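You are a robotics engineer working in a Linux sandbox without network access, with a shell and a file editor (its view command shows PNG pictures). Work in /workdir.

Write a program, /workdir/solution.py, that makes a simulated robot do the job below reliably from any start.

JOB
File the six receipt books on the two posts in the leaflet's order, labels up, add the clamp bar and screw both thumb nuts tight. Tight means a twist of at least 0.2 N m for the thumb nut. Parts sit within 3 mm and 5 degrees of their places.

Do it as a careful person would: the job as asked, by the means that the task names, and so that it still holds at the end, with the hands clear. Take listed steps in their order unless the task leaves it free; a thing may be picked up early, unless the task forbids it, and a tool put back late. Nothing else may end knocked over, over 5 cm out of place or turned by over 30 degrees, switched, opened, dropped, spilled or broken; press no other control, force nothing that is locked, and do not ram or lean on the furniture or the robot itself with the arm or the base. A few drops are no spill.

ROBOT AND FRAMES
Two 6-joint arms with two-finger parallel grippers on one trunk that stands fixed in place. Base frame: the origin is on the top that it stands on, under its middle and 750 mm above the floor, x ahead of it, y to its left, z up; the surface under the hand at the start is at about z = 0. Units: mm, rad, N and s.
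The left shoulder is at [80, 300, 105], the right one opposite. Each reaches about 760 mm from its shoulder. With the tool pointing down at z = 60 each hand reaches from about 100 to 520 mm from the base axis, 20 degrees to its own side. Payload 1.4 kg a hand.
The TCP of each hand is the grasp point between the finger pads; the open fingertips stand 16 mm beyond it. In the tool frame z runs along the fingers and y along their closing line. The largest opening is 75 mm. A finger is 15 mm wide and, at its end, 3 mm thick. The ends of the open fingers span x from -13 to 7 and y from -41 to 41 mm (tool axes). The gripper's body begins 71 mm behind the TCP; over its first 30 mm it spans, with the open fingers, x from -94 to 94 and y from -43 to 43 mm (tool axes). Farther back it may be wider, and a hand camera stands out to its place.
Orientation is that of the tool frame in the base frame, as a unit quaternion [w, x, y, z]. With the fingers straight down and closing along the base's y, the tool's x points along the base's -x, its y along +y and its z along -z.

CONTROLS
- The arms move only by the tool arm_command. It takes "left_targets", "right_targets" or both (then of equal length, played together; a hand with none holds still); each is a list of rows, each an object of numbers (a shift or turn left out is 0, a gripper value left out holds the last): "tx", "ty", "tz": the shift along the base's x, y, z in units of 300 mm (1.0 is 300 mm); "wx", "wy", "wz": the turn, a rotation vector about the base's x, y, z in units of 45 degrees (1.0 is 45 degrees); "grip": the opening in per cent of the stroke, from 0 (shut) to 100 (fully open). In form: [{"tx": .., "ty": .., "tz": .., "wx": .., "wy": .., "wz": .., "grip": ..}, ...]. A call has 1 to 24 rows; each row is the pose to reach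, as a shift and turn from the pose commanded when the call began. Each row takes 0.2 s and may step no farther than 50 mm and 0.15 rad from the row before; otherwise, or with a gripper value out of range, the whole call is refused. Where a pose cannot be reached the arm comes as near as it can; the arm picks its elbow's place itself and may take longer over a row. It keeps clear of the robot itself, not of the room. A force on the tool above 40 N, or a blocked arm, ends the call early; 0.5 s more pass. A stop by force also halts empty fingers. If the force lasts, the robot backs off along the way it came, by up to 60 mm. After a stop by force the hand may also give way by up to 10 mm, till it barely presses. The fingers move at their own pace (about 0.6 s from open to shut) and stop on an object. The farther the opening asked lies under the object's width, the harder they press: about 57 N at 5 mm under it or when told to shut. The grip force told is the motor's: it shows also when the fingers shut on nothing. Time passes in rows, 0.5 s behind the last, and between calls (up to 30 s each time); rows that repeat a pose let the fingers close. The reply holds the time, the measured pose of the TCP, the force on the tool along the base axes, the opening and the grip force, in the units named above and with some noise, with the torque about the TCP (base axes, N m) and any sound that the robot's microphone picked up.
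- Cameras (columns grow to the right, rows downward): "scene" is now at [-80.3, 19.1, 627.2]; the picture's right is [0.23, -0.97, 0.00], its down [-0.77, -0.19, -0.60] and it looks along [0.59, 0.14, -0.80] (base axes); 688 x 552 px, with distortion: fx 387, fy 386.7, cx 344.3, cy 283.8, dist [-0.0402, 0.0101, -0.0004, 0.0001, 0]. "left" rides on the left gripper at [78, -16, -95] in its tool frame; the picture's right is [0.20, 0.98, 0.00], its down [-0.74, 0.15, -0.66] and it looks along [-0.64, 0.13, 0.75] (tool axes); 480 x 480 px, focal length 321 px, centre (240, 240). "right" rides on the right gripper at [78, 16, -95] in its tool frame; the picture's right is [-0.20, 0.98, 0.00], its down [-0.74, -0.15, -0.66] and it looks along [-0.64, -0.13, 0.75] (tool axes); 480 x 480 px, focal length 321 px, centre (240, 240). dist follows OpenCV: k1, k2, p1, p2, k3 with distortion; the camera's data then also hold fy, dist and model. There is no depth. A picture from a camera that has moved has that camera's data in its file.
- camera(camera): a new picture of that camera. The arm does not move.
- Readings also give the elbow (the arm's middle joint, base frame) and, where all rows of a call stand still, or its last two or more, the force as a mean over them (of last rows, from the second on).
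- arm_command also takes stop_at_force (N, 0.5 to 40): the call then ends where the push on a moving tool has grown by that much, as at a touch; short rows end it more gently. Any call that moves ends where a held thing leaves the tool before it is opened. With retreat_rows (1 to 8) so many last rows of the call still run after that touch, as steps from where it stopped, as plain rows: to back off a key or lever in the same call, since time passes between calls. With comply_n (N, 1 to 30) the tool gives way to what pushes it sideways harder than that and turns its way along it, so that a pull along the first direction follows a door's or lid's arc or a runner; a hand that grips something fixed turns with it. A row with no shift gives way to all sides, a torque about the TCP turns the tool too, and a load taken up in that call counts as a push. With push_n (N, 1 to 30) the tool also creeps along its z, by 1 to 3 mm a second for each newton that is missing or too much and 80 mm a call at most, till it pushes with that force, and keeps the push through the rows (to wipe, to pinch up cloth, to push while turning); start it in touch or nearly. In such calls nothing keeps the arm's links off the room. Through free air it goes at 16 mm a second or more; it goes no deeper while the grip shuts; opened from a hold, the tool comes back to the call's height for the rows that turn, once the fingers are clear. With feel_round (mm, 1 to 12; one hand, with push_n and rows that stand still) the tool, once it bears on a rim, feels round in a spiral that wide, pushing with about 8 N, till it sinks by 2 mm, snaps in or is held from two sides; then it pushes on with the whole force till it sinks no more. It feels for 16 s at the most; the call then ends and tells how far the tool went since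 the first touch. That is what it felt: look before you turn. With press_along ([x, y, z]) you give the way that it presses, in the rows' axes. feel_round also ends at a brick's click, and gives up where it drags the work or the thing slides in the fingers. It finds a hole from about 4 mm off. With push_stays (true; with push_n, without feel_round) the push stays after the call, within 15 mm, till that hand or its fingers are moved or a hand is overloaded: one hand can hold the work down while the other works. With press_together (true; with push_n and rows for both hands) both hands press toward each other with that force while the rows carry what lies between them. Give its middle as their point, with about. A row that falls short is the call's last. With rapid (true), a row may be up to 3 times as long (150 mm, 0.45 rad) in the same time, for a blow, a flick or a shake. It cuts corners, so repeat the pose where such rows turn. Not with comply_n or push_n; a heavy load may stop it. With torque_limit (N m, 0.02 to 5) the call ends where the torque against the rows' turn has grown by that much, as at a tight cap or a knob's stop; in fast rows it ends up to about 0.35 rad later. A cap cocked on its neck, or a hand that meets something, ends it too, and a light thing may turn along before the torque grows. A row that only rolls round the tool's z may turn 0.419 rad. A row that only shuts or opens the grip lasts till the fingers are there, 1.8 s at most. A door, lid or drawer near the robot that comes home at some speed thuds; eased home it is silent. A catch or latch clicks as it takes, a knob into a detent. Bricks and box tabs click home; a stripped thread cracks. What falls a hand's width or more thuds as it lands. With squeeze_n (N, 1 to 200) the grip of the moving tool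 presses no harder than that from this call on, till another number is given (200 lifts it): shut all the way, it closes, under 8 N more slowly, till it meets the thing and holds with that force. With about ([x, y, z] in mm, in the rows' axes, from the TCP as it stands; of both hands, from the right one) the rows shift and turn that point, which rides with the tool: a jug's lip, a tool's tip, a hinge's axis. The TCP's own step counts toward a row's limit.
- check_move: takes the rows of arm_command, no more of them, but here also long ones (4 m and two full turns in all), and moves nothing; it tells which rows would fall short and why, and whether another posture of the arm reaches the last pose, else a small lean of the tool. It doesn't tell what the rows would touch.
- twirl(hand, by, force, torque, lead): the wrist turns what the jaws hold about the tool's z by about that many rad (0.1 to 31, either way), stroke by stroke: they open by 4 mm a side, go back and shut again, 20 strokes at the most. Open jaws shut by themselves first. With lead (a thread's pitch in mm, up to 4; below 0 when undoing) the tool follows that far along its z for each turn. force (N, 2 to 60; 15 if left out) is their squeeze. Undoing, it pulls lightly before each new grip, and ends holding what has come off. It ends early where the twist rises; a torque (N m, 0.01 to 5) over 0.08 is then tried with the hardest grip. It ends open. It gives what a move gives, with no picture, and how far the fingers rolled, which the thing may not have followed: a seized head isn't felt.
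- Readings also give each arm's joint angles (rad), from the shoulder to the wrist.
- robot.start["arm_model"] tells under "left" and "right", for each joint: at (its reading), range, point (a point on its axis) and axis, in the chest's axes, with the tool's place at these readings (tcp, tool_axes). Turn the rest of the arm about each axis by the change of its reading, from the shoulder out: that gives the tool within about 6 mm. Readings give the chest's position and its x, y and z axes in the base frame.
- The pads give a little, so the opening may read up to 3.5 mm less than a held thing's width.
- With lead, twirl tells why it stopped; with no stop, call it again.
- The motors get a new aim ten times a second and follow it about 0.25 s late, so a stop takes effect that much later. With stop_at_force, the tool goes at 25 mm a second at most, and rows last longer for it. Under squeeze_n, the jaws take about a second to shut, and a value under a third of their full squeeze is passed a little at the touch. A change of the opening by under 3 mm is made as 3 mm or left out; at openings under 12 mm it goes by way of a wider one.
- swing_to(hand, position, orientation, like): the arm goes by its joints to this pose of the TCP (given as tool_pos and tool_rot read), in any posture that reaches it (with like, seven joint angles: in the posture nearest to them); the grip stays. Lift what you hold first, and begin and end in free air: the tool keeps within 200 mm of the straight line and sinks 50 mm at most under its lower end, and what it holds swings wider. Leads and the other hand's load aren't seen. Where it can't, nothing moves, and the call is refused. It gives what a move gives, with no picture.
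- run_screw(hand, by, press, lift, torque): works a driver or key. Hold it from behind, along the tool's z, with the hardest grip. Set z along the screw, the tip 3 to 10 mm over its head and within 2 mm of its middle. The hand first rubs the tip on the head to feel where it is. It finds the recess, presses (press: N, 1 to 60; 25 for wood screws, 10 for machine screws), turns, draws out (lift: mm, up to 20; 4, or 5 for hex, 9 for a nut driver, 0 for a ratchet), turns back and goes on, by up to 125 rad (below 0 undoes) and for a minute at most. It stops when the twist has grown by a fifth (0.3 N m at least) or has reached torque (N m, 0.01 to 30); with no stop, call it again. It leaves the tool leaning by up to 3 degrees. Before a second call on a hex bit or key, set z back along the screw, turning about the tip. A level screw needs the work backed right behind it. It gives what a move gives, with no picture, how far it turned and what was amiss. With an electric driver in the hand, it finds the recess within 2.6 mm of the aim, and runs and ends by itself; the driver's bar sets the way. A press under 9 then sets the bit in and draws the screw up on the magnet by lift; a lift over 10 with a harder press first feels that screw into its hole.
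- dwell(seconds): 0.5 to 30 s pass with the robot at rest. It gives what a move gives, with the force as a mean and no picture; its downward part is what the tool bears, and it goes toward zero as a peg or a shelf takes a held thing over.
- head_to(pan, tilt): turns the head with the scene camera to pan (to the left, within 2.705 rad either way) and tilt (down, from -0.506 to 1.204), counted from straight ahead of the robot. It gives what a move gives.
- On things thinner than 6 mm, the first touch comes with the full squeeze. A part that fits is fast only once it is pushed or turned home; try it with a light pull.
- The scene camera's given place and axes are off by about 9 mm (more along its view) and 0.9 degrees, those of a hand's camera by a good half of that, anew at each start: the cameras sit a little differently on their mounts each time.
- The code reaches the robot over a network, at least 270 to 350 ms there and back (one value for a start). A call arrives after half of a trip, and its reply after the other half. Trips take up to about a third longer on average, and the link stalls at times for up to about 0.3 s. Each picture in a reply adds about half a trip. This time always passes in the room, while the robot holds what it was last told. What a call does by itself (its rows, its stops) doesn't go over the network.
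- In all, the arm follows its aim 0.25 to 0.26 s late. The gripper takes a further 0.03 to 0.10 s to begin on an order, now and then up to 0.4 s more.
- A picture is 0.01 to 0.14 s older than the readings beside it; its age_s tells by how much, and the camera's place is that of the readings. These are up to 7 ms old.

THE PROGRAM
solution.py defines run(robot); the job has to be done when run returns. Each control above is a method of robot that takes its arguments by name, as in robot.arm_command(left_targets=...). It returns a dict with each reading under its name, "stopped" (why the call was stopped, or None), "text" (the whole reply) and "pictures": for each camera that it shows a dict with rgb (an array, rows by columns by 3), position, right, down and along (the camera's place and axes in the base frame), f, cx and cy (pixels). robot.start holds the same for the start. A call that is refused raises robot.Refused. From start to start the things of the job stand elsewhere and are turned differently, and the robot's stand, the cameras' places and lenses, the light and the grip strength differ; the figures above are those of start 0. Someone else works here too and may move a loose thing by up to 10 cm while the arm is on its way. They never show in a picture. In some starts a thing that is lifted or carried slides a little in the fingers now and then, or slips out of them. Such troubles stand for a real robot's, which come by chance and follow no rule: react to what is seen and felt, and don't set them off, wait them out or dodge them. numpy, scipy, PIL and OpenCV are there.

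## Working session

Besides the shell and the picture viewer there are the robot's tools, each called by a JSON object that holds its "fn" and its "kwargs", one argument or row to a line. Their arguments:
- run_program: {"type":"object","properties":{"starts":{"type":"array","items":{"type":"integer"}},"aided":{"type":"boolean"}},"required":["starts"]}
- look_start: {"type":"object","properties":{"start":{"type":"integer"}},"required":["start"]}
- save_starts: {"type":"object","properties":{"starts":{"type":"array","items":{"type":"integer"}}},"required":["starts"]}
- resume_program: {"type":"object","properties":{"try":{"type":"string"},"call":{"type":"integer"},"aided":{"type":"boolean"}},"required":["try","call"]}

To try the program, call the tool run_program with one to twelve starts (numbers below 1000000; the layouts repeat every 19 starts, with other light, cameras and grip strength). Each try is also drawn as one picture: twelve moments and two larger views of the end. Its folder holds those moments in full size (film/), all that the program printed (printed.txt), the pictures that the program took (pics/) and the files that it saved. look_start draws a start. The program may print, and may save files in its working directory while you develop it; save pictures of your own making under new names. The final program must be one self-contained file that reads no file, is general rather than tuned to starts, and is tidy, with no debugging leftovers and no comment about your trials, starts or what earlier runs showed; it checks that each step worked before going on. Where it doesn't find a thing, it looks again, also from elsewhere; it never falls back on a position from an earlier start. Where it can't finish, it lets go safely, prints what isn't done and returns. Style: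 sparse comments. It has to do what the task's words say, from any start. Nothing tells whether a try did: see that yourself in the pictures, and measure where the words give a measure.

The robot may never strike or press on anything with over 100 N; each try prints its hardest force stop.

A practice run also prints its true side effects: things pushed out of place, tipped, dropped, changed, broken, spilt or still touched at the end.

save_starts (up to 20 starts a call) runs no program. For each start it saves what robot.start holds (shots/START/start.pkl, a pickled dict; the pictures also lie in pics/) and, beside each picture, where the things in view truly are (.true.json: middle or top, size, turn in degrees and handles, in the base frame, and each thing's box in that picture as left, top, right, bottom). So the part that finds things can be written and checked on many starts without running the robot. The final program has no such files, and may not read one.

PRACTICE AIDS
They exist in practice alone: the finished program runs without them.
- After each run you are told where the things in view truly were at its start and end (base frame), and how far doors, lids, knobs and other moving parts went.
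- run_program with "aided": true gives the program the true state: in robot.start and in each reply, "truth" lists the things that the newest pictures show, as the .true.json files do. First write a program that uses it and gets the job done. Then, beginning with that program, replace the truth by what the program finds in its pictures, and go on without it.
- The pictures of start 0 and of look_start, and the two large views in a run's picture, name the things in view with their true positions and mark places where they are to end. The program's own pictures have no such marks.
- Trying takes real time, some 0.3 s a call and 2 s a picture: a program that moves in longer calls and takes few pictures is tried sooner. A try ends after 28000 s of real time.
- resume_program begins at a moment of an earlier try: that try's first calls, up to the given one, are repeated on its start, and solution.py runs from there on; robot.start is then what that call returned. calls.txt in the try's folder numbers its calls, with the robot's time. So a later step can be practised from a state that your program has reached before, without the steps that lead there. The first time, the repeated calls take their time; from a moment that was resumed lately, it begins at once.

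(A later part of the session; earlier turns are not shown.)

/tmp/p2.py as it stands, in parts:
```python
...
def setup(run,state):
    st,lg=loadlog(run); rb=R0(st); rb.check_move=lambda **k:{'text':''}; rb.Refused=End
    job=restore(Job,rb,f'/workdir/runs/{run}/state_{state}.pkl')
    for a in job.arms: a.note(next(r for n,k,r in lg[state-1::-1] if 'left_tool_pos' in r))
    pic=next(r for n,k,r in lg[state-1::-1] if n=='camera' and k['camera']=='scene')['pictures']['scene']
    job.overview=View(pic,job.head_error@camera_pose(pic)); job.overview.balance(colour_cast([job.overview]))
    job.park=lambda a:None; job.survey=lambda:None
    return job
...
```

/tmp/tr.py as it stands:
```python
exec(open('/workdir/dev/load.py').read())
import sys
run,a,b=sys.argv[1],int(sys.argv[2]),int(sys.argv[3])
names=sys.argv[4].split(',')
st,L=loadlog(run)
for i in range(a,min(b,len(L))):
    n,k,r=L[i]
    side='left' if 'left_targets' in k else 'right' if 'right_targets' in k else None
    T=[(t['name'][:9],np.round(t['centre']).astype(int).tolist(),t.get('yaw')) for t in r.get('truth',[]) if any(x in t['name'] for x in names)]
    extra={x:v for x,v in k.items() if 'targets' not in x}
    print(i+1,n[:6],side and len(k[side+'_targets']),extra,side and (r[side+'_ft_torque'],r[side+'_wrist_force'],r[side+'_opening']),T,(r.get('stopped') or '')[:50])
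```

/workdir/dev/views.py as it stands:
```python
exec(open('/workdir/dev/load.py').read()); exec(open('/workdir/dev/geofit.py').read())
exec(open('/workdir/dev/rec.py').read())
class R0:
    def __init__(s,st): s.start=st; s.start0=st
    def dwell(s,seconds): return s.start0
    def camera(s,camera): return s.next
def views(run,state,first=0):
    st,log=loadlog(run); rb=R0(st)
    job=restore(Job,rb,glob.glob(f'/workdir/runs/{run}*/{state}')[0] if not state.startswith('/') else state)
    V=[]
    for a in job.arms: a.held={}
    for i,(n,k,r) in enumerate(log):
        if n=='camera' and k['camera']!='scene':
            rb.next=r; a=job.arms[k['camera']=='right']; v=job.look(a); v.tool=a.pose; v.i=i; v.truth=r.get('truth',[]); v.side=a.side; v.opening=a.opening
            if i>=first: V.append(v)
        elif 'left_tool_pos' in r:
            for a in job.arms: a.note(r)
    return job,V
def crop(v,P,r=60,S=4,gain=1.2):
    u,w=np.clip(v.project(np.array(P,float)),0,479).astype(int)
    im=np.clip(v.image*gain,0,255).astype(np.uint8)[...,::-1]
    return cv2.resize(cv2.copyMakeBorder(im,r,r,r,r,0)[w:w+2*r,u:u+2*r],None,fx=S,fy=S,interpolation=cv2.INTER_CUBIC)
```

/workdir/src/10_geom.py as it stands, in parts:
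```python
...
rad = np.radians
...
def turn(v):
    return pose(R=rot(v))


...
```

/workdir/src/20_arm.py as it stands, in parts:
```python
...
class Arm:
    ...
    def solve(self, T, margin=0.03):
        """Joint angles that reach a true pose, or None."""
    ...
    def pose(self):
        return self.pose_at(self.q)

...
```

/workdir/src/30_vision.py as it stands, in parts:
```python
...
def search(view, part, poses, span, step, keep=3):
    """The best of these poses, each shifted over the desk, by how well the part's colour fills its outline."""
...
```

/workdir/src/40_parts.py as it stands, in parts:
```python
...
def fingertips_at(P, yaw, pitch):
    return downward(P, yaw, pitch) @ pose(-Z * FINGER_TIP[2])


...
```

View /workdir/runs/030_start315/film.png

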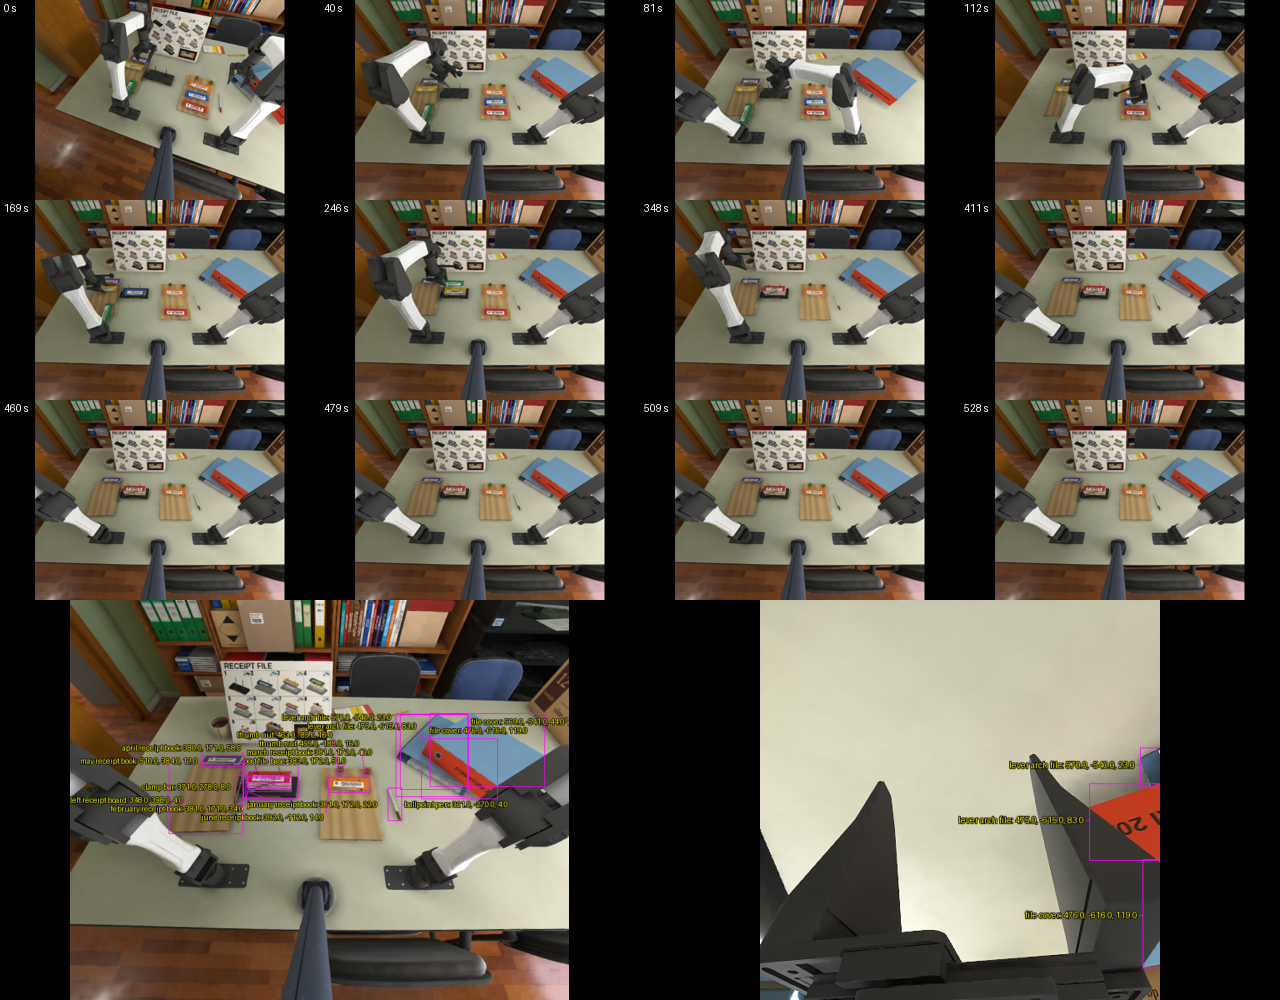

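```bash
cd /workdir && python3 - <<'EOF'
import glob,re
n=0
for f in sorted(glob.glob('runs/0[23]*_start*/debug.txt')):
    L=open(f).read().split('\n')
    for i,l in enumerate(L):
        if 'left the tool' in l or 'it slipped' in l:
            t=float(l.split()[1])
            op=[x for x in L[:i] if ' opening ' in x]
            t0=float(op[-1].split()[1]) if op else 0
            nxt=[x for x in L[i+1:i+40] if re.search(r'(book|bar|nut) \(',x) and 'place' not in x or 'CHECKP' in x or 'FAILED' in x][:1]
            prev=[x for x in L[:i] if re.search(r'(book|bar|nut) \(',x) and 'place' not in x][-1:]
            n+=1
            print(f[5:17],f'{t-t0:5.1f}s',L[i-1].split()[2][:6].ljust(6),re.sub(r'yaw.*','',prev[0][12:]) if prev else '','->',re.sub(r'\] (left|right).*? (direct|RELAY)',r'] \2',re.sub(r'^.*?\(','(',nxt[0]))[:70] if nxt else '')
print(n,len(glob.glob('runs/0[23]*_start*/debug.txt')))
EOF
cat > /tmp/reach.py <<'EOF'
__name__='x'
exec(open('/tmp/p2.py').read())
job=setup('030_start315',141); a=job.arms[0]; print(a.foot,a.limits.T)
for lean in (-20,-15,-10,-5,0,5,10,15,20,30,40,50):
    out=[]
    for yaw in (0,90):
        ok=[r for r in range(100,700,5) if all(a.solve(pose([a.foot[0]+r,a.foot[1],12])@turn(-Y*rad(lean))@fingertips_at([0,0,0],rad(yaw),0)@pose(-Z*b),0.05) is not None for b in (0,30))]
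        out.append((min(ok),max(ok)) if ok else None)
    print(lean,out)
EOF
python3 /tmp/reach.py
```

```text
022_start121  88.5s hold   second thumb nut (504.5,-330.6,8.2)  -> (241.3,-58.4,0.0) yaw -0.1 up [-0.  0.] direct
022_start131   6.3s shift  January book (199.6,20.3,0.0)  -> (274.9,74.1,9.5) yaw -159.9 up [  6.71 -15.89] direct
022_start131   2.9s openin January book (274.9,74.1,9.5)  -> (269.0,77.8,10.5) yaw -159.1 up [  7.85 -18.37] direct
022_start131   5.6s shift  June book (199.6,21.1,0.0)  -> (204.4,15.4,1.6) yaw 29.5 up [-1.52  1.1 ] direct
022_start131  38.0s hold   first thumb nut (479.0,-13.6,-0.1)  -> (239.9,61.3,0.0) yaw -179.7 up [ 0. -0.] direct
025_start191   1.9s openin first thumb nut (501.3,-289.9,7.3)  -> (493.4,-293.2,7.5) yaw -20.3 up [0.64 0.49] direct
025_start193  56.0s hold   first thumb nut (220.6,-0.2,0.0)  -> (239.4,60.1,0.0) yaw -60.1 up [ 0. -0.] direct
025_start196   1.8s openin second thumb nut (234.9,-59.2,2.0)  -> (218.0,-100.5,-3.0) yaw -8.7 up [0.98 0.02] direct
025_start196   1.7s hold   second thumb nut (218.0,-100.5,-3.0)  -> (240.6,-57.7,0.0) yaw 0.3 up [-0. -0.] direct
025_start196   1.7s hold   second thumb nut (240.6,-57.7,0.0)  -> (241.2,-58.2,0.0) yaw 0.3 up [ 0. -0.] direct
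025_start196   1.7s hold   second thumb nut (241.2,-58.2,0.0)  -> (240.7,-57.5,0.0) yaw 0.4 up [-0. -0.] direct
025_start196   1.7s hold   second thumb nut (240.7,-57.5,0.0)  -> (240.4,-57.4,0.0) yaw 0.1 up [-0. -0.] direct
025_start196   1.8s hold   second thumb nut (240.4,-57.4,0.0)  -> (240.3,-58.7,0.0) yaw 0.1 up [-0.  0.] direct
025_start196   1.7s hold   second thumb nut (240.3,-58.7,0.0)  -> 
025_start197   1.8s hold   February book (411.8,182.0,7.6)  -> (409.3,181.4,8.4) yaw -113.8 up [-0.32  0.33] direct
025_start199   1.6s hold   first thumb nut (462.4,-96.5,8.5)  -> (463.0,-96.0,8.5) yaw 0.3 up [0.42 0.21] direct
025_start199   4.6s shift  first thumb nut (271.2,134.0,93.5)  -> (251.9,126.8,94.1) yaw -16.9 up [1.51 0.97] direct
025_start199   5.4s shift  first thumb nut (251.9,126.8,94.1)  -> (282.5,93.2,94.4) yaw -12.7 up [0.59 0.89] direct
025_start199   4.8s shift  first thumb nut (282.5,93.2,94.4)  -> (311.1,63.3,93.9) yaw -13.2 up [0.01 0.51] direct
025_start199  24.4s peck   first thumb nut (311.1,63.3,93.9)  -> 
025_start201   1.7s hold   March book (210.6,342.2,7.9)  -> (219.0,341.1,8.6) yaw 179.1 up [ 1.52 -0.72] direct
025_start205   1.7s openin second thumb nut (240.9,112.7,1.7)  -> (246.6,119.7,14.0) yaw 135.9 up [39.92 41.1 ] RELAY
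025_start206  24.1s sunk   January book (356.1,-293.0,8.2)  -> (239.7,-59.3,0.0) yaw 90.5 up [-0. -0.] direct
026_start228   2.6s openin TRUTH February book ([367.0, 340.0, 14.0], -94.0, 0) seen 0 (366.5,342.8,7.9)  -> ([363.0, 340.0, 14.0], -95.0, 0) seen 1 (364.0,342.4,8.7) yaw -94.8 up
026_start232   1.8s openin TRUTH first thumb nut ([462.0, -172.0, 11.0], 173.0, 54) seen 54 (462.1,-176.8,6.2)  -> ([463.0, -171.0, 9.0], -174.0, 11) seen 11 (461.8,-170.9,1.8) yaw -173
026_start232   2.2s openin TRUTH clamp bar ([291.0, 121.0, 10.0], 1.0, 0) seen 0 (290.9,120.5,-0.4)  -> ([287.0, 118.0, 10.0], 7.0, 0) seen 1 (287.6,117.2,-0.5) yaw 6.5 up [-
026_start232   1.7s hold   TRUTH clamp bar ([287.0, 118.0, 10.0], 7.0, 0) seen 1 (287.6,117.2,-0.5)  -> ([285.0, 113.0, 10.0], 6.0, 0) seen 94 (275.5,123.5,9.0) yaw 6.1 up [ 
026_start232   1.7s hold   TRUTH clamp bar ([285.0, 113.0, 10.0], 6.0, 0) seen 94 (275.5,123.5,9.0)  -> ([287.0, 113.0, 10.0], 6.0, 0) seen 96 (287.0,124.3,7.4) yaw 6.2 up [ 
026_start232   1.6s hold   TRUTH clamp bar ([287.0, 113.0, 10.0], 6.0, 0) seen 96 (287.0,124.3,7.4)  ->  463  976.4 CHECKPOINT 463 
026_start241   6.0s hold   TRUTH February book ([486.0, 215.0, 14.0], -169.0, 0) seen 0 (487.5,214.5,7.6)  -> ([414.0, 126.0, 21.0], -168.0, 15) seen 15 (415.5,126.1,14.4) yaw -168
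026_start241   1.9s openin TRUTH February book ([414.0, 126.0, 21.0], -168.0, 15) seen 15 (415.5,126.1,14.4)  -> ([412.0, 125.0, 20.0], -167.0, 15) seen 15 (412.9,124.9,14.0) yaw -167
027_start250   2.6s openin April book (220.9,-185.9,8.1)  -> (224.1,-185.3,9.4) yaw -88.5 up [-0.24  0.91] RELAY
027_start250   6.5s hold   June book (388.7,-178.6,7.3)  -> (288.3,-68.2,9.3) yaw -144.3 up [1.24 7.25] direct
027_start250   5.6s shift  June book (288.3,-68.2,9.3)  -> (287.8,-69.7,9.4) yaw -144.9 up [1.26 7.4 ] direct
027_start251   6.0s shift  April book (223.8,-272.7,8.3)  -> (222.6,-248.6,7.9) yaw -94.0 up [-0.55  0.53] direct
027_start251   5.3s shift  May book (281.5,259.3,8.2)  -> (278.6,260.8,7.9) yaw -91.4 up [-0.77 -0.29] direct
027_start263   4.9s shift  February book (430.3,199.5,7.6)  -> (436.5,198.6,7.6) yaw -87.3 up [-0.29 -0.31] direct
027_start263   4.7s shift  April book (257.4,-320.2,8.2)  -> (280.6,-289.9,8.1) yaw -87.5 up [-0.35 -0.07] direct
027_start263   5.3s shift  May book (346.5,192.0,8.2)  -> (345.0,191.7,7.8) yaw -80.7 up [-0.65 -1.04] direct
027_start265   5.6s shift  January book (200.2,40.1,-0.4)  -> (200.0,41.0,4.8) yaw -179.0 up [1.02 2.16] direct
029_start273   2.3s openin January book (364.6,-282.5,8.1)  -> (363.6,-284.2,8.3) yaw -93.9 up [-0.34  0.25] direct
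029_start273   6.3s shift  June book (447.4,-290.5,7.6)  -> (435.2,-189.2,8.6) yaw -149.5 up [1.15 7.8 ] direct
029_start274   2.8s openin April book (264.8,-254.8,8.3)  -> (264.5,-257.3,8.5) yaw -90.3 up [-0.09  0.13] direct
029_start276 382.2s stroke first thumb nut (494.5,-225.0,7.2)  -> (left hand): the held thing left the tool; the commanded pose is now t
029_start276 382.2s stroke first thumb nut (494.5,-225.0,7.2)  -> (left hand): the held thing left the tool; the commanded pose is now t
029_start276 439.6s stroke first thumb nut (494.5,-225.0,7.2)  -> (left hand): the held thing left the tool; the commanded pose is now t
029_start276 439.6s stroke first thumb nut (494.5,-225.0,7.2)  ->  449 1076.8 CHECKPOINT 449 first thumb nut
029_start279  13.3s posts  January book (316.8,-321.6,8.1)  -> (392.0,-84.6,16.8) yaw -78.3 up [-0.51 -0.22] RELAY
029_start279  12.5s FAILED January book (240.2,-59.9,-0.3)  -> (290.8,-384.9,17.7) yaw -42.1 up [8.24 0.62] direct
029_start279  14.0s hold   January book (290.8,-384.9,17.7)  -> (209.8,-472.9,8.0) yaw -55.3 up [ 1.59 -4.31] direct
029_start280   1.9s hold   June book (434.5,-273.7,7.8)  -> (435.1,-275.8,6.7) yaw -13.2 up [0.39 0.23] RELAY
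030_start287   2.0s openin June book (406.9,-263.3,7.6)  -> (406.2,-263.8,7.0) yaw -91.6 up [-0.11  0.31] RELAY
030_start300   3.1s openin June book (383.2,-86.3,7.6)  -> (382.8,-84.6,7.4) yaw 100.2 up [0.95 0.41] direct
030_start303   3.4s openin March book (247.1,452.6,8.2)  -> (252.5,448.3,7.6) yaw -43.7 up [-0.45 -1.05] direct
030_start315   5.9s shift  May book (498.5,386.0,8.1)  -> (499.4,385.7,8.0) yaw -89.9 up [-0.55  0.02] direct
030_start315   5.3s shift  May book (499.4,385.7,8.0)  ->  188  411.0 FAILED May book no hand can take it
56 67
[ 59.8 300. ] [[-2.58 -1.54  0.03 -1.54  0.03 -2.06]
 [ 3.02  2.06  3.05  1.54  3.11  2.06]]
-20 [(100, 275), (100, 295)]
-15 [(100, 315), (100, 345)]
-10 [(100, 355), (100, 390)]
-5 [(100, 395), (100, 435)]
0 [(100, 430), (100, 475)]
5 [(100, 465), (100, 510)]
10 [(100, 495), (100, 540)]
15 [(100, 520), (100, 565)]
20 [(100, 545), (100, 585)]
30 [(100, 575), (100, 610)]
40 [(120, 605), (125, 640)]
50 [(175, 635), (135, 660)]
```

```bash
cd /workdir && for s in 290 293 296; do echo "=== $s"; grep -B6 -A7 FAILED runs/030_start$s/debug.txt | cut -c1-150 | head -48; done; echo; grep -B3 -A6 FAILED runs/029_start276/debug.txt | cut -c1-200 | head -40
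```

```text
=== 290
  94  198.1       sunk [  0.28  -0.77 -15.97] [  0.28  -0.91 -15.79]
  95  201.8    down [ 1.8 -0.2  1.9  0.8 -0.2 -0.1] [1.5 0.  1. ]
  98  205.8    seated 0.99 [ 0.1 -1.6  0.6  0.3  0.  -0.1]
  98  205.8 CHECKPOINT 98 February book
 100  205.8 March book (216.5,266.0,8.3) yaw -62.5 up [-0.11  0.1 ] right 9.9 [48.   -0.   18.86] [-0.5   0.   -0.87] direct
 105  225.1    refit March book 0.1 242 [-10.6   3.    3.    9.3   3.8  -4.6]
 105  225.1 FAILED March book it is not where it was
 127  259.0    examine March book [160.38 288.19  12.74] 
        0.97 (163.0,290.2,10.7) yaw -65.4 up [ 0.46 -0.73] 
        0.97 (163.0,290.2,10.7) yaw -65.4 up [ 0.46 -0.74] 
        0.97 (163.0,290.2,10.7) yaw -65.4 up [ 0.46 -0.74] 
        0.97 (163.0,290.2,10.7) yaw -65.4 up [ 0.46 -0.73]
 138  272.4 March book (163.0,290.2,10.7) yaw -65.4 up [ 0.46 -0.73] right 13.8 [48.   -0.   18.86] [-0.5   0.   -0.87] direct
 143  285.0    refit March book 0.95 242 [-0.4  0.4 -0.4  0.3  0.2  0.5]
 145  286.8    refit March book 0.91 242 [-2.1  0.3 -0.5  0.1 -0.   0.2]
 148  291.2 FAILED March book out of reach
 170  325.9    examine March book [160.5  290.72  15.77] 
        0.97 (162.7,290.4,10.4) yaw -65.3 up [ 0.41 -0.76] 
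        0.97 (162.7,290.4,10.4) yaw -65.3 up [ 0.41 -0.76] 
        0.97 (162.7,290.4,10.4) yaw -65.3 up [ 0.41 -0.75] 
        0.97 (162.7,290.4,10.4) yaw -65.3 up [ 0.41 -0.76]
 181  339.2 March book (162.7,290.4,10.4) yaw -65.3 up [ 0.41 -0.76] right 14.8 [48.   -0.   18.86] [-0.5   0.   -0.87] direct
 186  351.7    refit March book 0.95 242 [-1.2  0.2 -0.1  0.3  0.2  0.6]
=== 293
 278  665.2    base 0.88 196 [-0.4  2.   5.8  0.1  0.4 -0.1]
 278  665.2    posts 0.77 30 [-0.3 -0.2  0.   0.  -0.  -0.1]
 282  680.3       peck [0.5 0. ] [ 1.76 -1.96] [-3.86 -5.04] [-0.4 -0.9 -0.2] [ 2.3 -2.2  0.5]
 284  681.8    hold 0.67 61 [ 1.7 -1.3 -4.6  0.2  0.8 -0.5] 12.4 35.6 0.0
 284  681.8       sunk [ 1.78  2.79 -1.57] [ 1.77  3.06 -2.12]
 286  684.2    hold 0.64 61 [ 0.   0.   0.   0.1 -0.   0.1] 12.4 35.7 0.0
 286  684.2 FAILED clamp bar it does not go onto the posts
 294  702.8    hold 0.7 66 [-2.   1.1  2.9 -0.5 -2.2  0.7] 12.4 35.7 0.0
 298  717.4    laid (240.0,60.0,0.0) yaw 179.8 up [0. 0.] [ 2.7 -3.1  2.8 -1.1 -1.1  0.1] [-2.1  0.1  3.7]
 304  726.7    examine clamp bar [242.9   56.71  10.84] 
        0.72 (240.1,58.9,3.0) yaw -0.6 up [-0.2   0.44] 
        0.72 (240.2,58.9,3.0) yaw 179.4 up [-0.22  0.46] 
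        0.71 (240.0,58.9,3.4) yaw -0.8 up [-0.06 -4.69] 
        0.71 (240.1,58.9,3.1) yaw 179.4 up [-0.19  0.45]
=== 296
        0.80 (372.7,288.7,11.0) yaw -0.7 up [ -0.6  -56.88]
 213  506.7 clamp bar (394.1,289.7,-0.9) yaw 176.3 up [0.39 3.58] left 8.3 [ 0.   0.  24.5] [ 0.  0. -1.] RELAY
 215  513.6    refit clamp bar 0.49 119 [-12.2   1.6  -0.6  -2.1  -0.1   3. ]
 217  515.5    refit clamp bar 0.48 121 [-4.2 -1.5 -1.  -1.7  0.8 -0.1]
 221  526.1    at grasp [-1.3  1.2 -6.6  0.4  0.6 -0. ]
 222  528.6    opening 3.0 35.4
 222  528.6 FAILED clamp bar the fingers missed it
 232  550.0    examine clamp bar [377.96 291.34   9.38] 
        0.77 (375.1,288.5,9.5) yaw -3.5 up [ -3.23 -56.75] 
        0.77 (371.0,288.9,9.4) yaw -0.9 up [ -0.75 -56.65] 
        0.77 (371.0,288.9,9.4) yaw -0.9 up [ -0.75 -56.65] 
        0.76 (373.7,288.9,9.0) yaw -1.1 up [ -1.14 -56.64]
 237  566.0 clamp bar (375.2,273.1,9.2) yaw -156.5 up [-22.73  51.82] left 4.8 [-32.  16.   2.] [ 0. -1. -0.] RELAY
 239  573.7    refit clamp bar 0.16 94 [-2.8  7.2  0.2  0.8  0.3 -2.6]
 239  573.7 FAILED clamp bar it is not where it was
 248  594.5    examine clamp bar [401.97 291.41   6.38] 
        0.48 (411.0,303.7,6.8) yaw 2.9 up [  2.97 -56.67] 
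        0.44 (422.1,304.0,6.5) yaw 2.9 up [  2.92 -56.98] 
        0.41 (402.4,303.6,7.2) yaw 3.0 up [  3.   -56.48] 
        0.40 (370.9,303.1,8.9) yaw 3.5 up [  3.65 -54.51]
 254  618.6    examine clamp bar [371.6  284.01   7.24] 
        0.72 (375.4,289.0,8.2) yaw -1.2 up [ -1.4  -56.69] 
        0.72 (375.4,289.0,8.3) yaw -1.2 up [ -1.4  -56.69] 
        0.72 (375.4,289.0,8.2) yaw -1.2 up [ -1.4  -56.68] 
        0.72 (373.1,289.0,9.1) yaw -1.1 up [ -1.19 -56.71]
 256  632.8 clamp bar (342.1,260.7,6.5) yaw 96.2 up [-0.32  2.03] left 7.8 [ 2.78  0.   25.09] [-0.17  0.   -0.98] RELAY
 258  639.6    refit clamp bar 0.37 119 [  7.9 -11.5   3.9  -8.5  -5.   -4.7]
 258  639.6 FAILED clamp bar it is not where it was
 267  658.0    examine clamp bar [342.01 261.13  18.52] 
        0.66 (367.1,286.6,11.6) yaw -0.9 up [ -1.14 -56.13] 
        0.66 (367.0,286.5,11.7) yaw -0.9 up [ -1.15 -56.13] 
        0.65 (368.9,287.1,12.8) yaw -0.9 up [ -1.04 -55.95] 
        0.65 (370.3,287.0,11.7) yaw -1.0 up [ -1.17 -56.  ]
 271  675.9    examine clamp bar [366.89 274.8    9.21] 
        0.77 (370.6,289.5,12.0) yaw -0.9 up [ -1.01 -56.18] 

 385  931.1    nut seen 0.79 [ 0.1  0.3 -0.3 -0.6  0.6  0. ]
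 389  942.9       stroke 1 26.4 [-0.2  2.3  0.5] [-0.4  2.2 -1. ] [-0.04, -0.04, -0.12] 22.4 53.2 stopped in row 12 (left hand): the torque grew by the amount asked; th
 394  954.5       stroke 1 7.9 [-0.8 -2.8  6.4] [-1.1  0.5  0.8] [0.1, -0.01, 0.1] 0.0 37.4 stopped in row 3 (left hand): the held thing left the tool; the comman
 394  954.5 FAILED first thumb nut stopped in row 3 (left hand): the held thing left the tool; the commanded pose is now the measured one
 401  967.7 screw first thumb nut 4.229258522810661 left [ 0.57  0.   -0.82] 135.0
 405  977.6    base 0.74 179 [ 0.7  0.8  2.3  0.2  0.2 -0.2]
 405  977.6    posts 0.0 0 [0. 0. 0. 0. 0. 0.]
 405  977.6    nut seen 0.73 [ 0.1  0.4 -0.1 -1.3  0.5  0. ]
 409  985.6       stroke 0 4.9 [ 0.5  1.4 -1.7] [-5.9 10.2 -0.1] [-0.34, -0.19, -0.04] 24.0 53.3 stopped in row 3 (left hand): the torque grew by the amount asked; the
 415 1003.2       stroke 1 27.6 [-3.4  0.8  5.1] [-2.6  2.6 -1. ] [-0.06, 0.08, -0.05] 0.0 40.2 stopped in row 12 (left hand): the torque grew by the amount asked; th
 419 1011.9       stroke 1 8.0 [-1.4 -3.   6. ] [-0.2  0.1 -1.5] [0.01, 0.0, 0.01] 0.0 41.2 stopped in row 3 (left hand): the held thing left the tool; the comman
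 419 1011.9 FAILED first thumb nut stopped in row 3 (left hand): the held thing left the tool; the commanded pose is now the measured one
 426 1025.0 screw first thumb nut 4.160994080385651 left [ 0.57  0.   -0.82] 135.0
 430 1035.0    base 0.77 179 [ 0.6  0.7  2.2  0.3  0.1 -0. ]
 430 1035.0    posts 0.0 0 [0. 0. 0. 0. 0. 0.]
 430 1035.0    nut seen 0.72 [ 0.2  0.5 -0.2 -1.2  0.8  0. ]
 436 1049.4       stroke 0 9.8 [-1.1  0.3  0.8] [-3.   6.5 -3.8] [-0.1, 0.06, -0.18] 22.4 52.8 stopped in row 3 (left hand): the torque grew by the amount asked; the
 441 1061.5       stroke 1 7.0 [-0.4  0.5 -1. ] [-1.3  3.4 -1.7] [0.17, 0.01, 0.02] 22.4 53.5 stopped in row 4 (left hand): the torque grew by the amount asked; the
```

```bash
cd /workdir && sed -n '/CHECKPOINT.*June/,/CHECKPOINT.*clamp/p' runs/030_start296/debug.txt | cut -c1-150 | (head -8; echo ...; tail -32); python3 /tmp/tr.py 030_start296 215 226 clamp | cut -c1-160; echo; sed -n '/CHECKPOINT.*June/,/CHECKPOINT.*clamp/p' runs/030_start293/debug.txt | cut -c1-150 | grep -v "^        "
```

```text
 206  480.7 CHECKPOINT 206 June book
 211  492.9    examine clamp bar [366.63 276.12  14.  ] 
        0.83 (371.4,289.0,12.1) yaw -0.9 up [ -0.75 -55.48] 
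        0.81 (366.9,289.0,15.1) yaw -0.8 up [ -0.85 -56.23] 
        0.80 (361.5,289.2,13.5) yaw -1.0 up [ -0.94 -56.52] 
        0.80 (372.7,288.7,11.0) yaw -0.7 up [ -0.6  -56.88]
 213  506.7 clamp bar (394.1,289.7,-0.9) yaw 176.3 up [0.39 3.58] left 8.3 [ 0.   0.  24.5] [ 0.  0. -1.] RELAY
 215  513.6    refit clamp bar 0.49 119 [-12.2   1.6  -0.6  -2.1  -0.1   3. ]
...
216 arm_co 2 {} ([-0.23, 0.13, 0.04], [5.1, 1.6, 3.4], 74.5) [('clamp bar', [371, 278, 8], -1.0)] 
217 camera None {'camera': 'left'} None [('clamp bar', [371, 278, 8], -1.0)] 
218 arm_co 1 {} ([-0.06, -0.04, -0.07], [5.8, 1.4, 0.3], 28.1) [('clamp bar', [371, 278, 8], -1.0)] 
219 arm_co 2 {} ([0.03, 0.05, 0.09], [5.5, -0.8, 4.0], 28.1) [('clamp bar', [371, 278, 8], -1.0)] 
220 arm_co 12 {} ([-0.07, -0.02, -0.02], [-0.1, -0.4, 6.0], 28.1) [('clamp bar', [371, 278, 8], -1.0)] 
221 arm_co 12 {} ([-0.16, -0.04, -0.02], [0.2, 0.1, 10.3], 28.1) [('clamp bar', [371, 278, 8], -1.0)] 
222 arm_co 1 {'squeeze_n': 40.0} ([-0.07, -0.14, 0.03], [-2.3, 0.1, 10.8], 3.0) [('clamp bar', [371, 281, 9], -1.0)] 
223 dwell None {'seconds': 0.5} None [('clamp bar', [371, 281, 9], -1.0)] 
224 arm_co 1 {} ([-0.06, 0.05, 0.0], [0.4, -1.0, 10.6], 17.1) [('clamp bar', [371, 280, 8], -1.0)] 
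225 arm_co 12 {} ([-0.05, -0.08, -0.09], [0.1, -0.2, -2.0], 17.1) [('clamp bar', [371, 280, 8], -1.0)] 
226 dwell None {'seconds': 0.5} None [('clamp bar', [371, 280, 8], -1.0)] 

 226  533.6 CHECKPOINT 226 June book
 230  542.5    examine clamp bar [507.79 241.32  14.  ] 
 230  542.5 clamp bar (503.9,238.7,7.0) yaw 93.1 up [-0.9 -0.9] left 3.8 [ 8.   -0.   24.86] [-0.5   0.   -0.87] direct
 232  553.3    refit clamp bar 0.93 142 [-1.5  0.8  0.4 -0.5  0.1 -0.3]
 234  555.3    refit clamp bar 0.86 129 [ 0.5 -2.8 -0.3 -0.3 -0.5 -0.2]
 238  566.0    at grasp [-0.8  1.   0.4  0.1 -0.1 -0. ]
 239  567.5    opening 12.4 35.4
 241  569.3    hold 0.67 67 [-0.6  1.1  3.  -0.4  0.4 -0.1] 12.4 36.2 0.0
 241  569.3    shift [-1.36 19.95  0.  ]
 244  580.5    hold 0.63 66 [ 0.1  0.   0.   0.1 -0.1  0.1] 12.4 35.8 0.0
 244  580.5    base 0.87 183 [-0.6 -0.2  4.3 -0.1  0.3  0.1]
 244  580.5    posts 0.87 30 [-0.2 -0.2  0.   0.  -0.  -0.1]
 247  592.0       peck [0. 0.] [-0.04 -0.85] [-3.99 -4.56] [-0.5 -0.4 -0.4] [ 2.6 -1.6  0.6]
 249  593.6    hold 0.73 61 [ 3.  -1.7 -6.6  1.4  1.3 -1.4] 12.4 35.9 0.0
 249  593.6       sunk [ 5.76  2.36 -0.65] [ 5.76  2.63 -0.12]
 251  596.0    hold 0.52 61 [ 0. -0.  0.  0. -0.  0.] 12.4 35.8 0.0
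 251  596.0    shift [  2.03 -29.93   0.  ]
 254  602.6    hold 0.58 61 [ 0.   0.   0.   0.1 -0.   0.1] 12.4 35.8 0.0
 254  602.6    base 0.82 297 [-0.7 -0.7  4.5 -0.5  0.5  0.4]
 254  602.6    posts 0.8 30 [-0.4 -0.5 -0.2  0.  -0.   0.1]
 258  617.9       peck [0. 0.] [-0.34 -1.77] [1.23 0.2 ] [-0.7 -0.8 -0.4] [ 4.6 -4.9  4.5]
 259  623.5       peck [-1.   0.5] [-2.49  0.69] [-12.2  -11.75] [-0.3  0.3 -0.2] [-3.3  3.2 -3.8]
 261  625.0    hold 0.63 66 [ 7.1 -1.3 -5.3  0.9  6.7 -0.9] 12.4 36.0 0.0
 261  625.0       sunk [ 11.24   1.04 -17.98] [10.64  1.6  -8.26]
 263  627.7    hold 0.7 62 [-5.5  1.2  5.2 -1.7 -5.   2.2] 12.4 35.7 0.0
 263  627.7    shift [  2.26 -29.91   0.  ]
 266  634.3    hold 0.68 64 [-4.6  1.1  4.9  1.3 -4.  -0.4] 12.4 35.3 0.0
 266  634.3    base 0.79 303 [ 0.4 -0.1  4.6 -0.6  0.4 -0.1]
 266  634.3    posts 0.93 30 [-0.6 -0.4 -0.3  0.  -0.  -0.2]
 270  649.4       peck [0.  0.5] [-0.02  0.57] [-3.03 -3.97] [-0.6 -0.7 -0.4] [-2.6  2.7 -1. ]
 271  655.0       peck [3. 0.] [ 2.26 -0.84] [-3.37 -4.28] [-0.8 -0.7 -0.4] [-1.4  1.4  0.2]
 273  656.6    hold 0.58 65 [ 0.1  0.   0.   0.  -0.1  0. ] 12.4 35.4 0.0
 273  656.6       sunk [-2.66  0.34 -3.38] [-2.68 -0.25 -5.06]
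 275  659.1    hold 0.62 65 [ 0.  0.  0.  0. -0. -0.] 12.4 35.5 0.0
 275  659.1    shift [-11.19  16.58   0.  ]
 278  665.2    hold 0.6 65 [ 0.  -0.1 -0.  -0.  -0.  -0. ] 12.4 35.8 0.0
 278  665.2    base 0.88 196 [-0.4  2.   5.8  0.1  0.4 -0.1]
 278  665.2    posts 0.77 30 [-0.3 -0.2  0.   0.  -0.  -0.1]
 282  680.3       peck [0.5 0. ] [ 1.76 -1.96] [-3.86 -5.04] [-0.4 -0.9 -0.2] [ 2.3 -2.2  0.5]
 284  681.8    hold 0.67 61 [ 1.7 -1.3 -4.6  0.2  0.8 -0.5] 12.4 35.6 0.0
 284  681.8       sunk [ 1.78  2.79 -1.57] [ 1.77  3.06 -2.12]
 286  684.2    hold 0.64 61 [ 0.   0.   0.   0.1 -0.   0.1] 12.4 35.7 0.0
 286  684.2 FAILED clamp bar it does not go onto the posts
 294  702.8    hold 0.7 66 [-2.   1.1  2.9 -0.5 -2.2  0.7] 12.4 35.7 0.0
 298  717.4    laid (240.0,60.0,0.0) yaw 179.8 up [0. 0.] [ 2.7 -3.1  2.8 -1.1 -1.1  0.1] [-2.1  0.1  3.7]
 304  726.7    examine clamp bar [242.9   56.71  10.84] 
 304  726.7 clamp bar (240.1,58.9,3.0) yaw -0.6 up [-0.2   0.44] left 3.8 [-8.    0.   24.86] [ 0.5   0.   -0.87] direct
 306  740.0    refit clamp bar 0.79 131 [ 3.  -1.2  0.1  0.   0.  -0.5]
 308  742.0    refit clamp bar 0.78 130 [ 0.9  0.9 -1.   0.5 -0.   0.4]
 312  752.6    at grasp [1.  0.5 0.1 0.3 0.2 0.1]
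 313  754.2    opening 12.4 35.4
 315  756.0    hold 0.66 62 [-0.   0.3 -0.   0.2  0.1  0.2] 12.4 35.2 0.0
 315  756.0    shift [-16.73  24.9    0.  ]
 318  765.9    hold 0.66 62 [-0.  0.  0.  0.  0. -0.] 12.4 35.4 0.0
 318  765.9    base 0.92 196 [ 1.2  0.1  4.8 -0.1  0.3  0.1]
 318  765.9    posts 0.9 30 [-0.2 -0.2  0.2  0.  -0.  -0. ]
 322  781.0       peck [0. 0.] [ 1.57 -1.94] [-3.52 -2.57] [-0.5 -0.7 -0.6] [ 5.6 -5.2  3. ]
 323  786.5       peck [1.5 0.5] [1.18 1.18] [-4.03 -3.08] [-0.6 -0.7 -0.4] [-2.1  0.6  0.4]
 324  792.0       peck [3. 0.] [2.35 0.54] [-12.45 -12.4 ] [ 0.4 -0.  -0.4] [ 2.3 -1.4 -0.6]
 326  793.5    hold 0.69 61 [ 3.2 -1.6 -5.8  0.3  1.5 -0.7] 12.4 35.8 0.0
 326  793.5       sunk [ -3.17  -1.82 -13.58] [ -3.19  -1.4  -15.63]
 327  795.5    down [3.8 2.1 1.7 0.8 0.  0.1] [ 2.6 -2.3  2.7]
 328  799.8    shaken [3.2 2.  1.6 0.8 0.2 0.1] [-1.6  2.1 -1. ]
 331  802.5    seated 0.79 [ 2.3  1.4 -0.4  2.3 -2.2  0.3]
 331  802.5 CHECKPOINT 331 clamp bar
```

```bash
cd /workdir && grep -E "calib|book \(.*(direct|RELAY)|opening|hold|   base|peck" runs/030_start293/debug.txt | cut -c1-140 | head -62; cat src/50_calib.py
```

```text
  43   93.5 CHECKPOINT 43 calibrated
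  43   93.5 calib left [-0.46 -0.1  -0.32  3.98 -2.04  4.18] [13.64  6.63 -4.92] [ 1.2 -0.9 -3.9 -0.7  0.1  0.3]
  43   93.5 calib right [ 0.24  0.05  1.14  1.44  0.77 -1.73] [8.31 0.85 2.79] [ 0.3 -1.8 -2.3 -0.2  0.2 -0.2]
  43   93.5 January book (349.5,-254.0,7.7) yaw -87.9 up [-0.    0.04] right 5.4 [21.47 -0.   19.37] [-0.34  0.   -0.94] direct
  52  115.8    opening 47.6 37.4
  54  117.7    hold 0.89 210 [-0.7  0.2 -0.3 -0.9 -0.1 -0.2] 47.6 36.9 0.0
  57  126.9    hold 0.9 210 [ 0. -0.  0.  0. -0. -0.] 47.6 36.7 0.0
  57  126.9    base 0.86 222 [-0.3 -0.1  0.7 -0.   0.1  0.2]
  61  142.3       peck [0. 0.] [ 0.57 -0.15] [-7.3  -7.29] [-0.2 -0.  -0.5] [-2.  -2.6 -1.1]
  63  143.8    hold 0.86 209 [-0.1  0.1 -0.1 -0.1 -0.2 -0. ] 47.6 37.1 0.0
  67  152.0 February book (441.3,237.4,7.9) yaw -89.1 up [-0.09  0.03] left 3.8 [ 5.47 -0.   19.37] [-0.34  0.   -0.94] direct
  78  180.3    opening 47.2 35.4
  80  182.0    hold 0.89 198 [ 1.6  0.3  0.6 -0.5 -0.3  0.1] 47.2 35.9 0.0
  83  190.2    hold 0.86 198 [-0.2  0.1  0.4 -0.2 -0.3  0. ] 47.2 35.6 0.0
  83  190.2    base 0.79 259 [ 1.1  0.7  2.2 -0.1  0.2 -0.3]
  87  205.1       peck [0. 0.] [-0.77 -1.09] [-8.44 -8.72] [ 0.3 -0.2 -0.2] [-2.2  4.  -3.9]
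  89  206.6    hold 0.79 197 [ 0.4 -0.3 -1.1  0.1  0.1 -0.1] 47.2 35.6 0.0
  96  215.0 March book (227.9,277.9,8.3) yaw -167.0 up [0.09 0.02] left 8.5 [-32.    -0.    18.86] [-0.5   0.   -0.87] direct
 106  235.0    opening 47.6 37.6
 108  236.8    hold 0.81 167 [-0.4  0.3  1.  -0.1  0.6 -0. ] 47.6 37.6 0.0
 111  245.1    hold 0.79 168 [-0.6  0.   0.4 -0.2  0.1  0.1] 47.6 37.2 0.0
 111  245.1    base 0.75 264 [-0.5 -0.   4.5 -0.2  0.1  0.3]
 114  257.8       peck [0. 0.] [1.46 0.36] [-10.02 -10.78] [ 0.  -0.5 -0.1] [-1.4  1.7 -2.3]
 116  259.3    hold 0.79 167 [-0.  -0.3 -0.5  0.8  0.2 -0.5] 47.6 37.4 0.0
 120  266.1 April book (264.3,-254.0,8.4) yaw -91.0 up [-0.01  0.06] right 5.6 [45.47 -0.   19.37] [-0.34  0.   -0.94] direct
 131  295.6    opening 47.6 39.3
 133  297.4    hold 0.92 220 [-0.5  0.3  0.3 -0.9 -0.2  0.2] 47.6 39.6 0.0
 137  309.2    hold 0.92 220 [ 0.1  0.   0.  -0.1  0.   0. ] 47.6 39.9 0.0
 137  309.2    base 0.84 206 [ 0.5  0.6  3.1 -0.1  0.1  0. ]
 141  324.0       peck [0. 0.] [0.41 0.57] [-0.54 -1.65] [ 0.8 -0.7  0. ] [1.2 0.7 2.3]
 142  329.6       peck [ 0.5 -0.5] [-0.25 -0.08] [-1.7  -2.79] [ 0.6 -0.7  0.3] [-9.2 -9.9 -6.5]
 143  335.2       peck [ 1.  -0.5] [2.26 0.29] [-0.45 -1.71] [ 0.7 -0.9 -0.2] [ 0.7 -0.2  1.7]
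 144  340.7       peck [ 0. -1.] [ 0.37 -1.53] [-8.13 -8.54] [ 0.2 -0.3 -0.1] [ 0.4  0.1 -0.9]
 146  342.3    hold 0.87 220 [-0.2 -0.   0.   0.1 -0.2 -0.1] 47.6 39.8 0.0
 150  348.8 May book (356.1,233.2,7.5) yaw -84.2 up [-0.   -0.05] left 7.1 [-10.53  -0.    19.37] [-0.34  0.   -0.94] direct
 161  377.2    opening 47.6 37.5
 163  378.9    hold 0.89 176 [ 1.3  0.4 -0.7 -0.1 -0.   0.5] 47.6 36.9 0.0
 166  387.3    hold 0.84 176 [-0.1  0.1  0.3 -0.1 -0.1  0.1] 47.6 36.9 0.0
 166  387.3    base 0.74 213 [-1.2 -0.6  4.3  0.   0.8 -0.2]
 170  402.4       peck [0. 0.] [ 0.63 -0.25] [ -9.59 -10.16] [-0.1 -0.4 -0. ] [-3.2  1.6 -2.2]
 172  404.1    hold 0.82 175 [ 0.2 -0.5 -1.   1.3  0.3 -0.5] 47.6 36.5 0.0
 179  419.2 June book (511.6,-164.1,7.7) yaw 83.5 up [0.01 0.06] right 4.8 [-2.78  0.   19.42] [ 0.17  0.   -0.98] RELAY
 189  442.3    opening 47.6 37.3
 191  444.0    hold 0.85 199 [ 0.9 -0.1 -1.6 -0.6  0.2  0.4] 47.6 37.3 0.0
 197  459.2 June book (219.4,-0.4,-0.3) yaw 29.5 up [ 0. -0.] left 3.1 [ 5.47 -0.   19.37] [-0.34  0.   -0.94] direct
 209  491.2    opening 47.6 36.7
 211  492.9    hold 0.84 201 [-0.6  0.1 -0.2 -0.2 -0.2 -0.2] 47.6 36.9 0.0
 215  506.6    hold 0.84 200 [ 0.2 -0.1 -0.4 -0.1  0.2 -0. ] 47.6 37.5 0.0
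 215  506.6    base 0.77 234 [ 3.3  0.4  2.4 -0.2  0.1 -0.1]
 219  521.8       peck [0. 0.] [ 0.71 -0.24] [1.66 0.44] [-0.8 -0.9 -0.6] [-4.3  3.8 -0.7]
 220  527.3       peck [-1.5  0. ] [-0.55 -0.47] [-8.78 -9.09] [-0.3 -0.2 -0.1] [ 1.1 -0.7 -1.5]
 222  528.8    hold 0.82 200 [-0.2  0.  -0.1 -0.3 -0.1  0. ] 47.6 37.0 0.0
 239  567.5    opening 12.4 35.4
 241  569.3    hold 0.67 67 [-0.6  1.1  3.  -0.4  0.4 -0.1] 12.4 36.2 0.0
 244  580.5    hold 0.63 66 [ 0.1  0.   0.   0.1 -0.1  0.1] 12.4 35.8 0.0
 244  580.5    base 0.87 183 [-0.6 -0.2  4.3 -0.1  0.3  0.1]
 247  592.0       peck [0. 0.] [-0.04 -0.85] [-3.99 -4.56] [-0.5 -0.4 -0.4] [ 2.6 -1.6  0.6]
 249  593.6    hold 0.73 61 [ 3.  -1.7 -6.6  1.4  1.3 -1.4] 12.4 35.9 0.0
 251  596.0    hold 0.52 61 [ 0. -0.  0.  0. -0.  0.] 12.4 35.8 0.0
 254  602.6    hold 0.58 61 [ 0.   0.   0.   0.1 -0.   0.1] 12.4 35.8 0.0
 254  602.6    base 0.82 297 [-0.7 -0.7  4.5 -0.5  0.5  0.4]
 258  617.9       peck [0. 0.] [-0.34 -1.77] [1.23 0.2 ] [-0.7 -0.8 -0.4] [ 4.6 -4.9  4.5]


def finger_tips(views, arm):
    """Directions of both finger tips in the hand camera: they stay dark while the background changes."""
    bright = np.sort([view.image.sum(2) for view in views], 0)[-2]
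    view, tips = views[0], []
    for P in apply(inv(arm.mount), open_tips()):
        u, v = np.clip(np.rint(P[:2] / P[2] * view.focal + view.centre), 60, 420).astype(int)
        patch = cv2.resize(bright[v - 60:v + 60, u - 60:u + 60], None, fx=4, fy=4, interpolation=cv2.INTER_LINEAR)
        dark = patch < np.median(patch[:120]) * 0.72
        labels = cv2.connectedComponents(dark.astype(np.uint8))[1]
        rows, columns = np.nonzero(labels == np.bincount(labels[-1][dark[-1]], minlength=2)[1:].argmax() + 1)
        if len(rows) < 2000 or rows.min() < 8:
            return None
        top = rows < rows.min() + 12
        tips.append([u - 60 + (columns[top].mean() - 1.5) / 4, v - 60 + (rows.min() - 2) / 4])
    return (np.array(tips) - view.centre) / view.focal


def open_tips():
    return (FINGER_TIP + Y * OPEN / 2) * [[1, -1, 1], [1, 1, 1]]


def carried(J, lever):
    """Twists (columns) moved to a point that lies lever away."""
    return np.vstack([J[:3] + np.cross(J[3:].T, lever).T, J[3:]])


def calibrate(arms, tips, sightings, places):
    """Fits the arms' joint offsets, their camera mounts, their feet and the parts' places to what was seen.

    A sighting is (arm, joint angles, part, its pose in the camera frame, covariance in the base's axes)."""
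    parts = list(dict.fromkeys(s[2] for s in sightings))
    column = {arm: 15 * i for i, arm in enumerate(arms)}
    column.update({part: 15 * len(arms) + 6 * i for i, part in enumerate(parts)})
    size = 15 * len(arms) + 6 * len(parts)
    spread = np.r_[rad([1.5, 2, 2, 2, 2, 3]), 6, 6, 6, rad([0.6] * 3), 10, 10, 10]

    def add(r, covariance, limit, *blocks):
        J = np.zeros((len(r), size))
        for at, block in blocks:
            J[:, at:at + block.shape[1]] = block
        W = np.linalg.inv(covariance)
        W = W / (1 + r @ W @ r / limit ** 2)
        normal[:] += J.T @ W @ J
        pull[:] += J.T @ W @ r

    for limit in (100, 100, 30, 10, 6, 4, 4, 4, 4, 4):
        normal, pull = np.zeros((size, size)), np.zeros(size)
        for arm in arms:
            at = column[arm]
            add(np.r_[arm.offsets, gap(arm.given_mount, arm.mount), arm.shift], np.diag(spread ** 2), 100,
                (at, np.eye(15)))
            add(gap(arm.tool, arm.pose_at(arm.home))[:3], np.eye(3) * 4 ** 2, 100,
                (at, arm.chain(arm.home + arm.offsets)[1][:3]), (at + 12, np.eye(3)))
            for tip, seen in zip(open_tips(), tips.get(arm, ())):
                P = apply(inv(arm.mount), tip)
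                J = np.c_[np.eye(2), -P[:2] / P[2]] / P[2] @ arm.mount[:3, :3].T
                J = J @ carried(np.eye(6), tip - arm.mount[:3, 3])[:3]
                add(P[:2] / P[2] - seen, np.eye(2) * 0.0015 ** 2, 2 * limit, (at + 6, -J))
        for arm, q, part, seen, covariance in sightings:
            tool, J = arm.pose_at(q), arm.chain(q + arm.offsets)[1]
            camera = tool @ arm.mount
            T = camera @ seen
            mount = carried(np.kron(np.eye(2), tool[:3, :3]), T[:3, 3] - camera[:3, 3])
            add(gap(places[part], T), covariance, limit, (column[part], -np.eye(6)),
                (column[arm], np.c_[carried(J, T[:3, 3] - tool[:3, 3]), mount, np.eye(6)[:, :3]]))
        for part in parts:
            T, on_board = places[part], isinstance(part, Book)
            r = np.r_[T[2, 3] - BOARD * on_board, -T[1, 2], T[0, 2]]
            add(r, np.diag([0.4, rad(0.15), rad(0.15)]) ** 2, limit if on_board else 100, (column[part] + 2, np.eye(3)))
        step = -np.linalg.solve(normal + 1e-6 * np.eye(size), pull)
        for arm in arms:
            x = step[column[arm]:]
            arm.offsets, arm.mount, arm.shift = arm.offsets + x[:6], moved(arm.mount, x[6:12]), arm.shift + x[12:15]
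        for part in parts:
            places[part] = moved(places[part], step[column[part]:])
```

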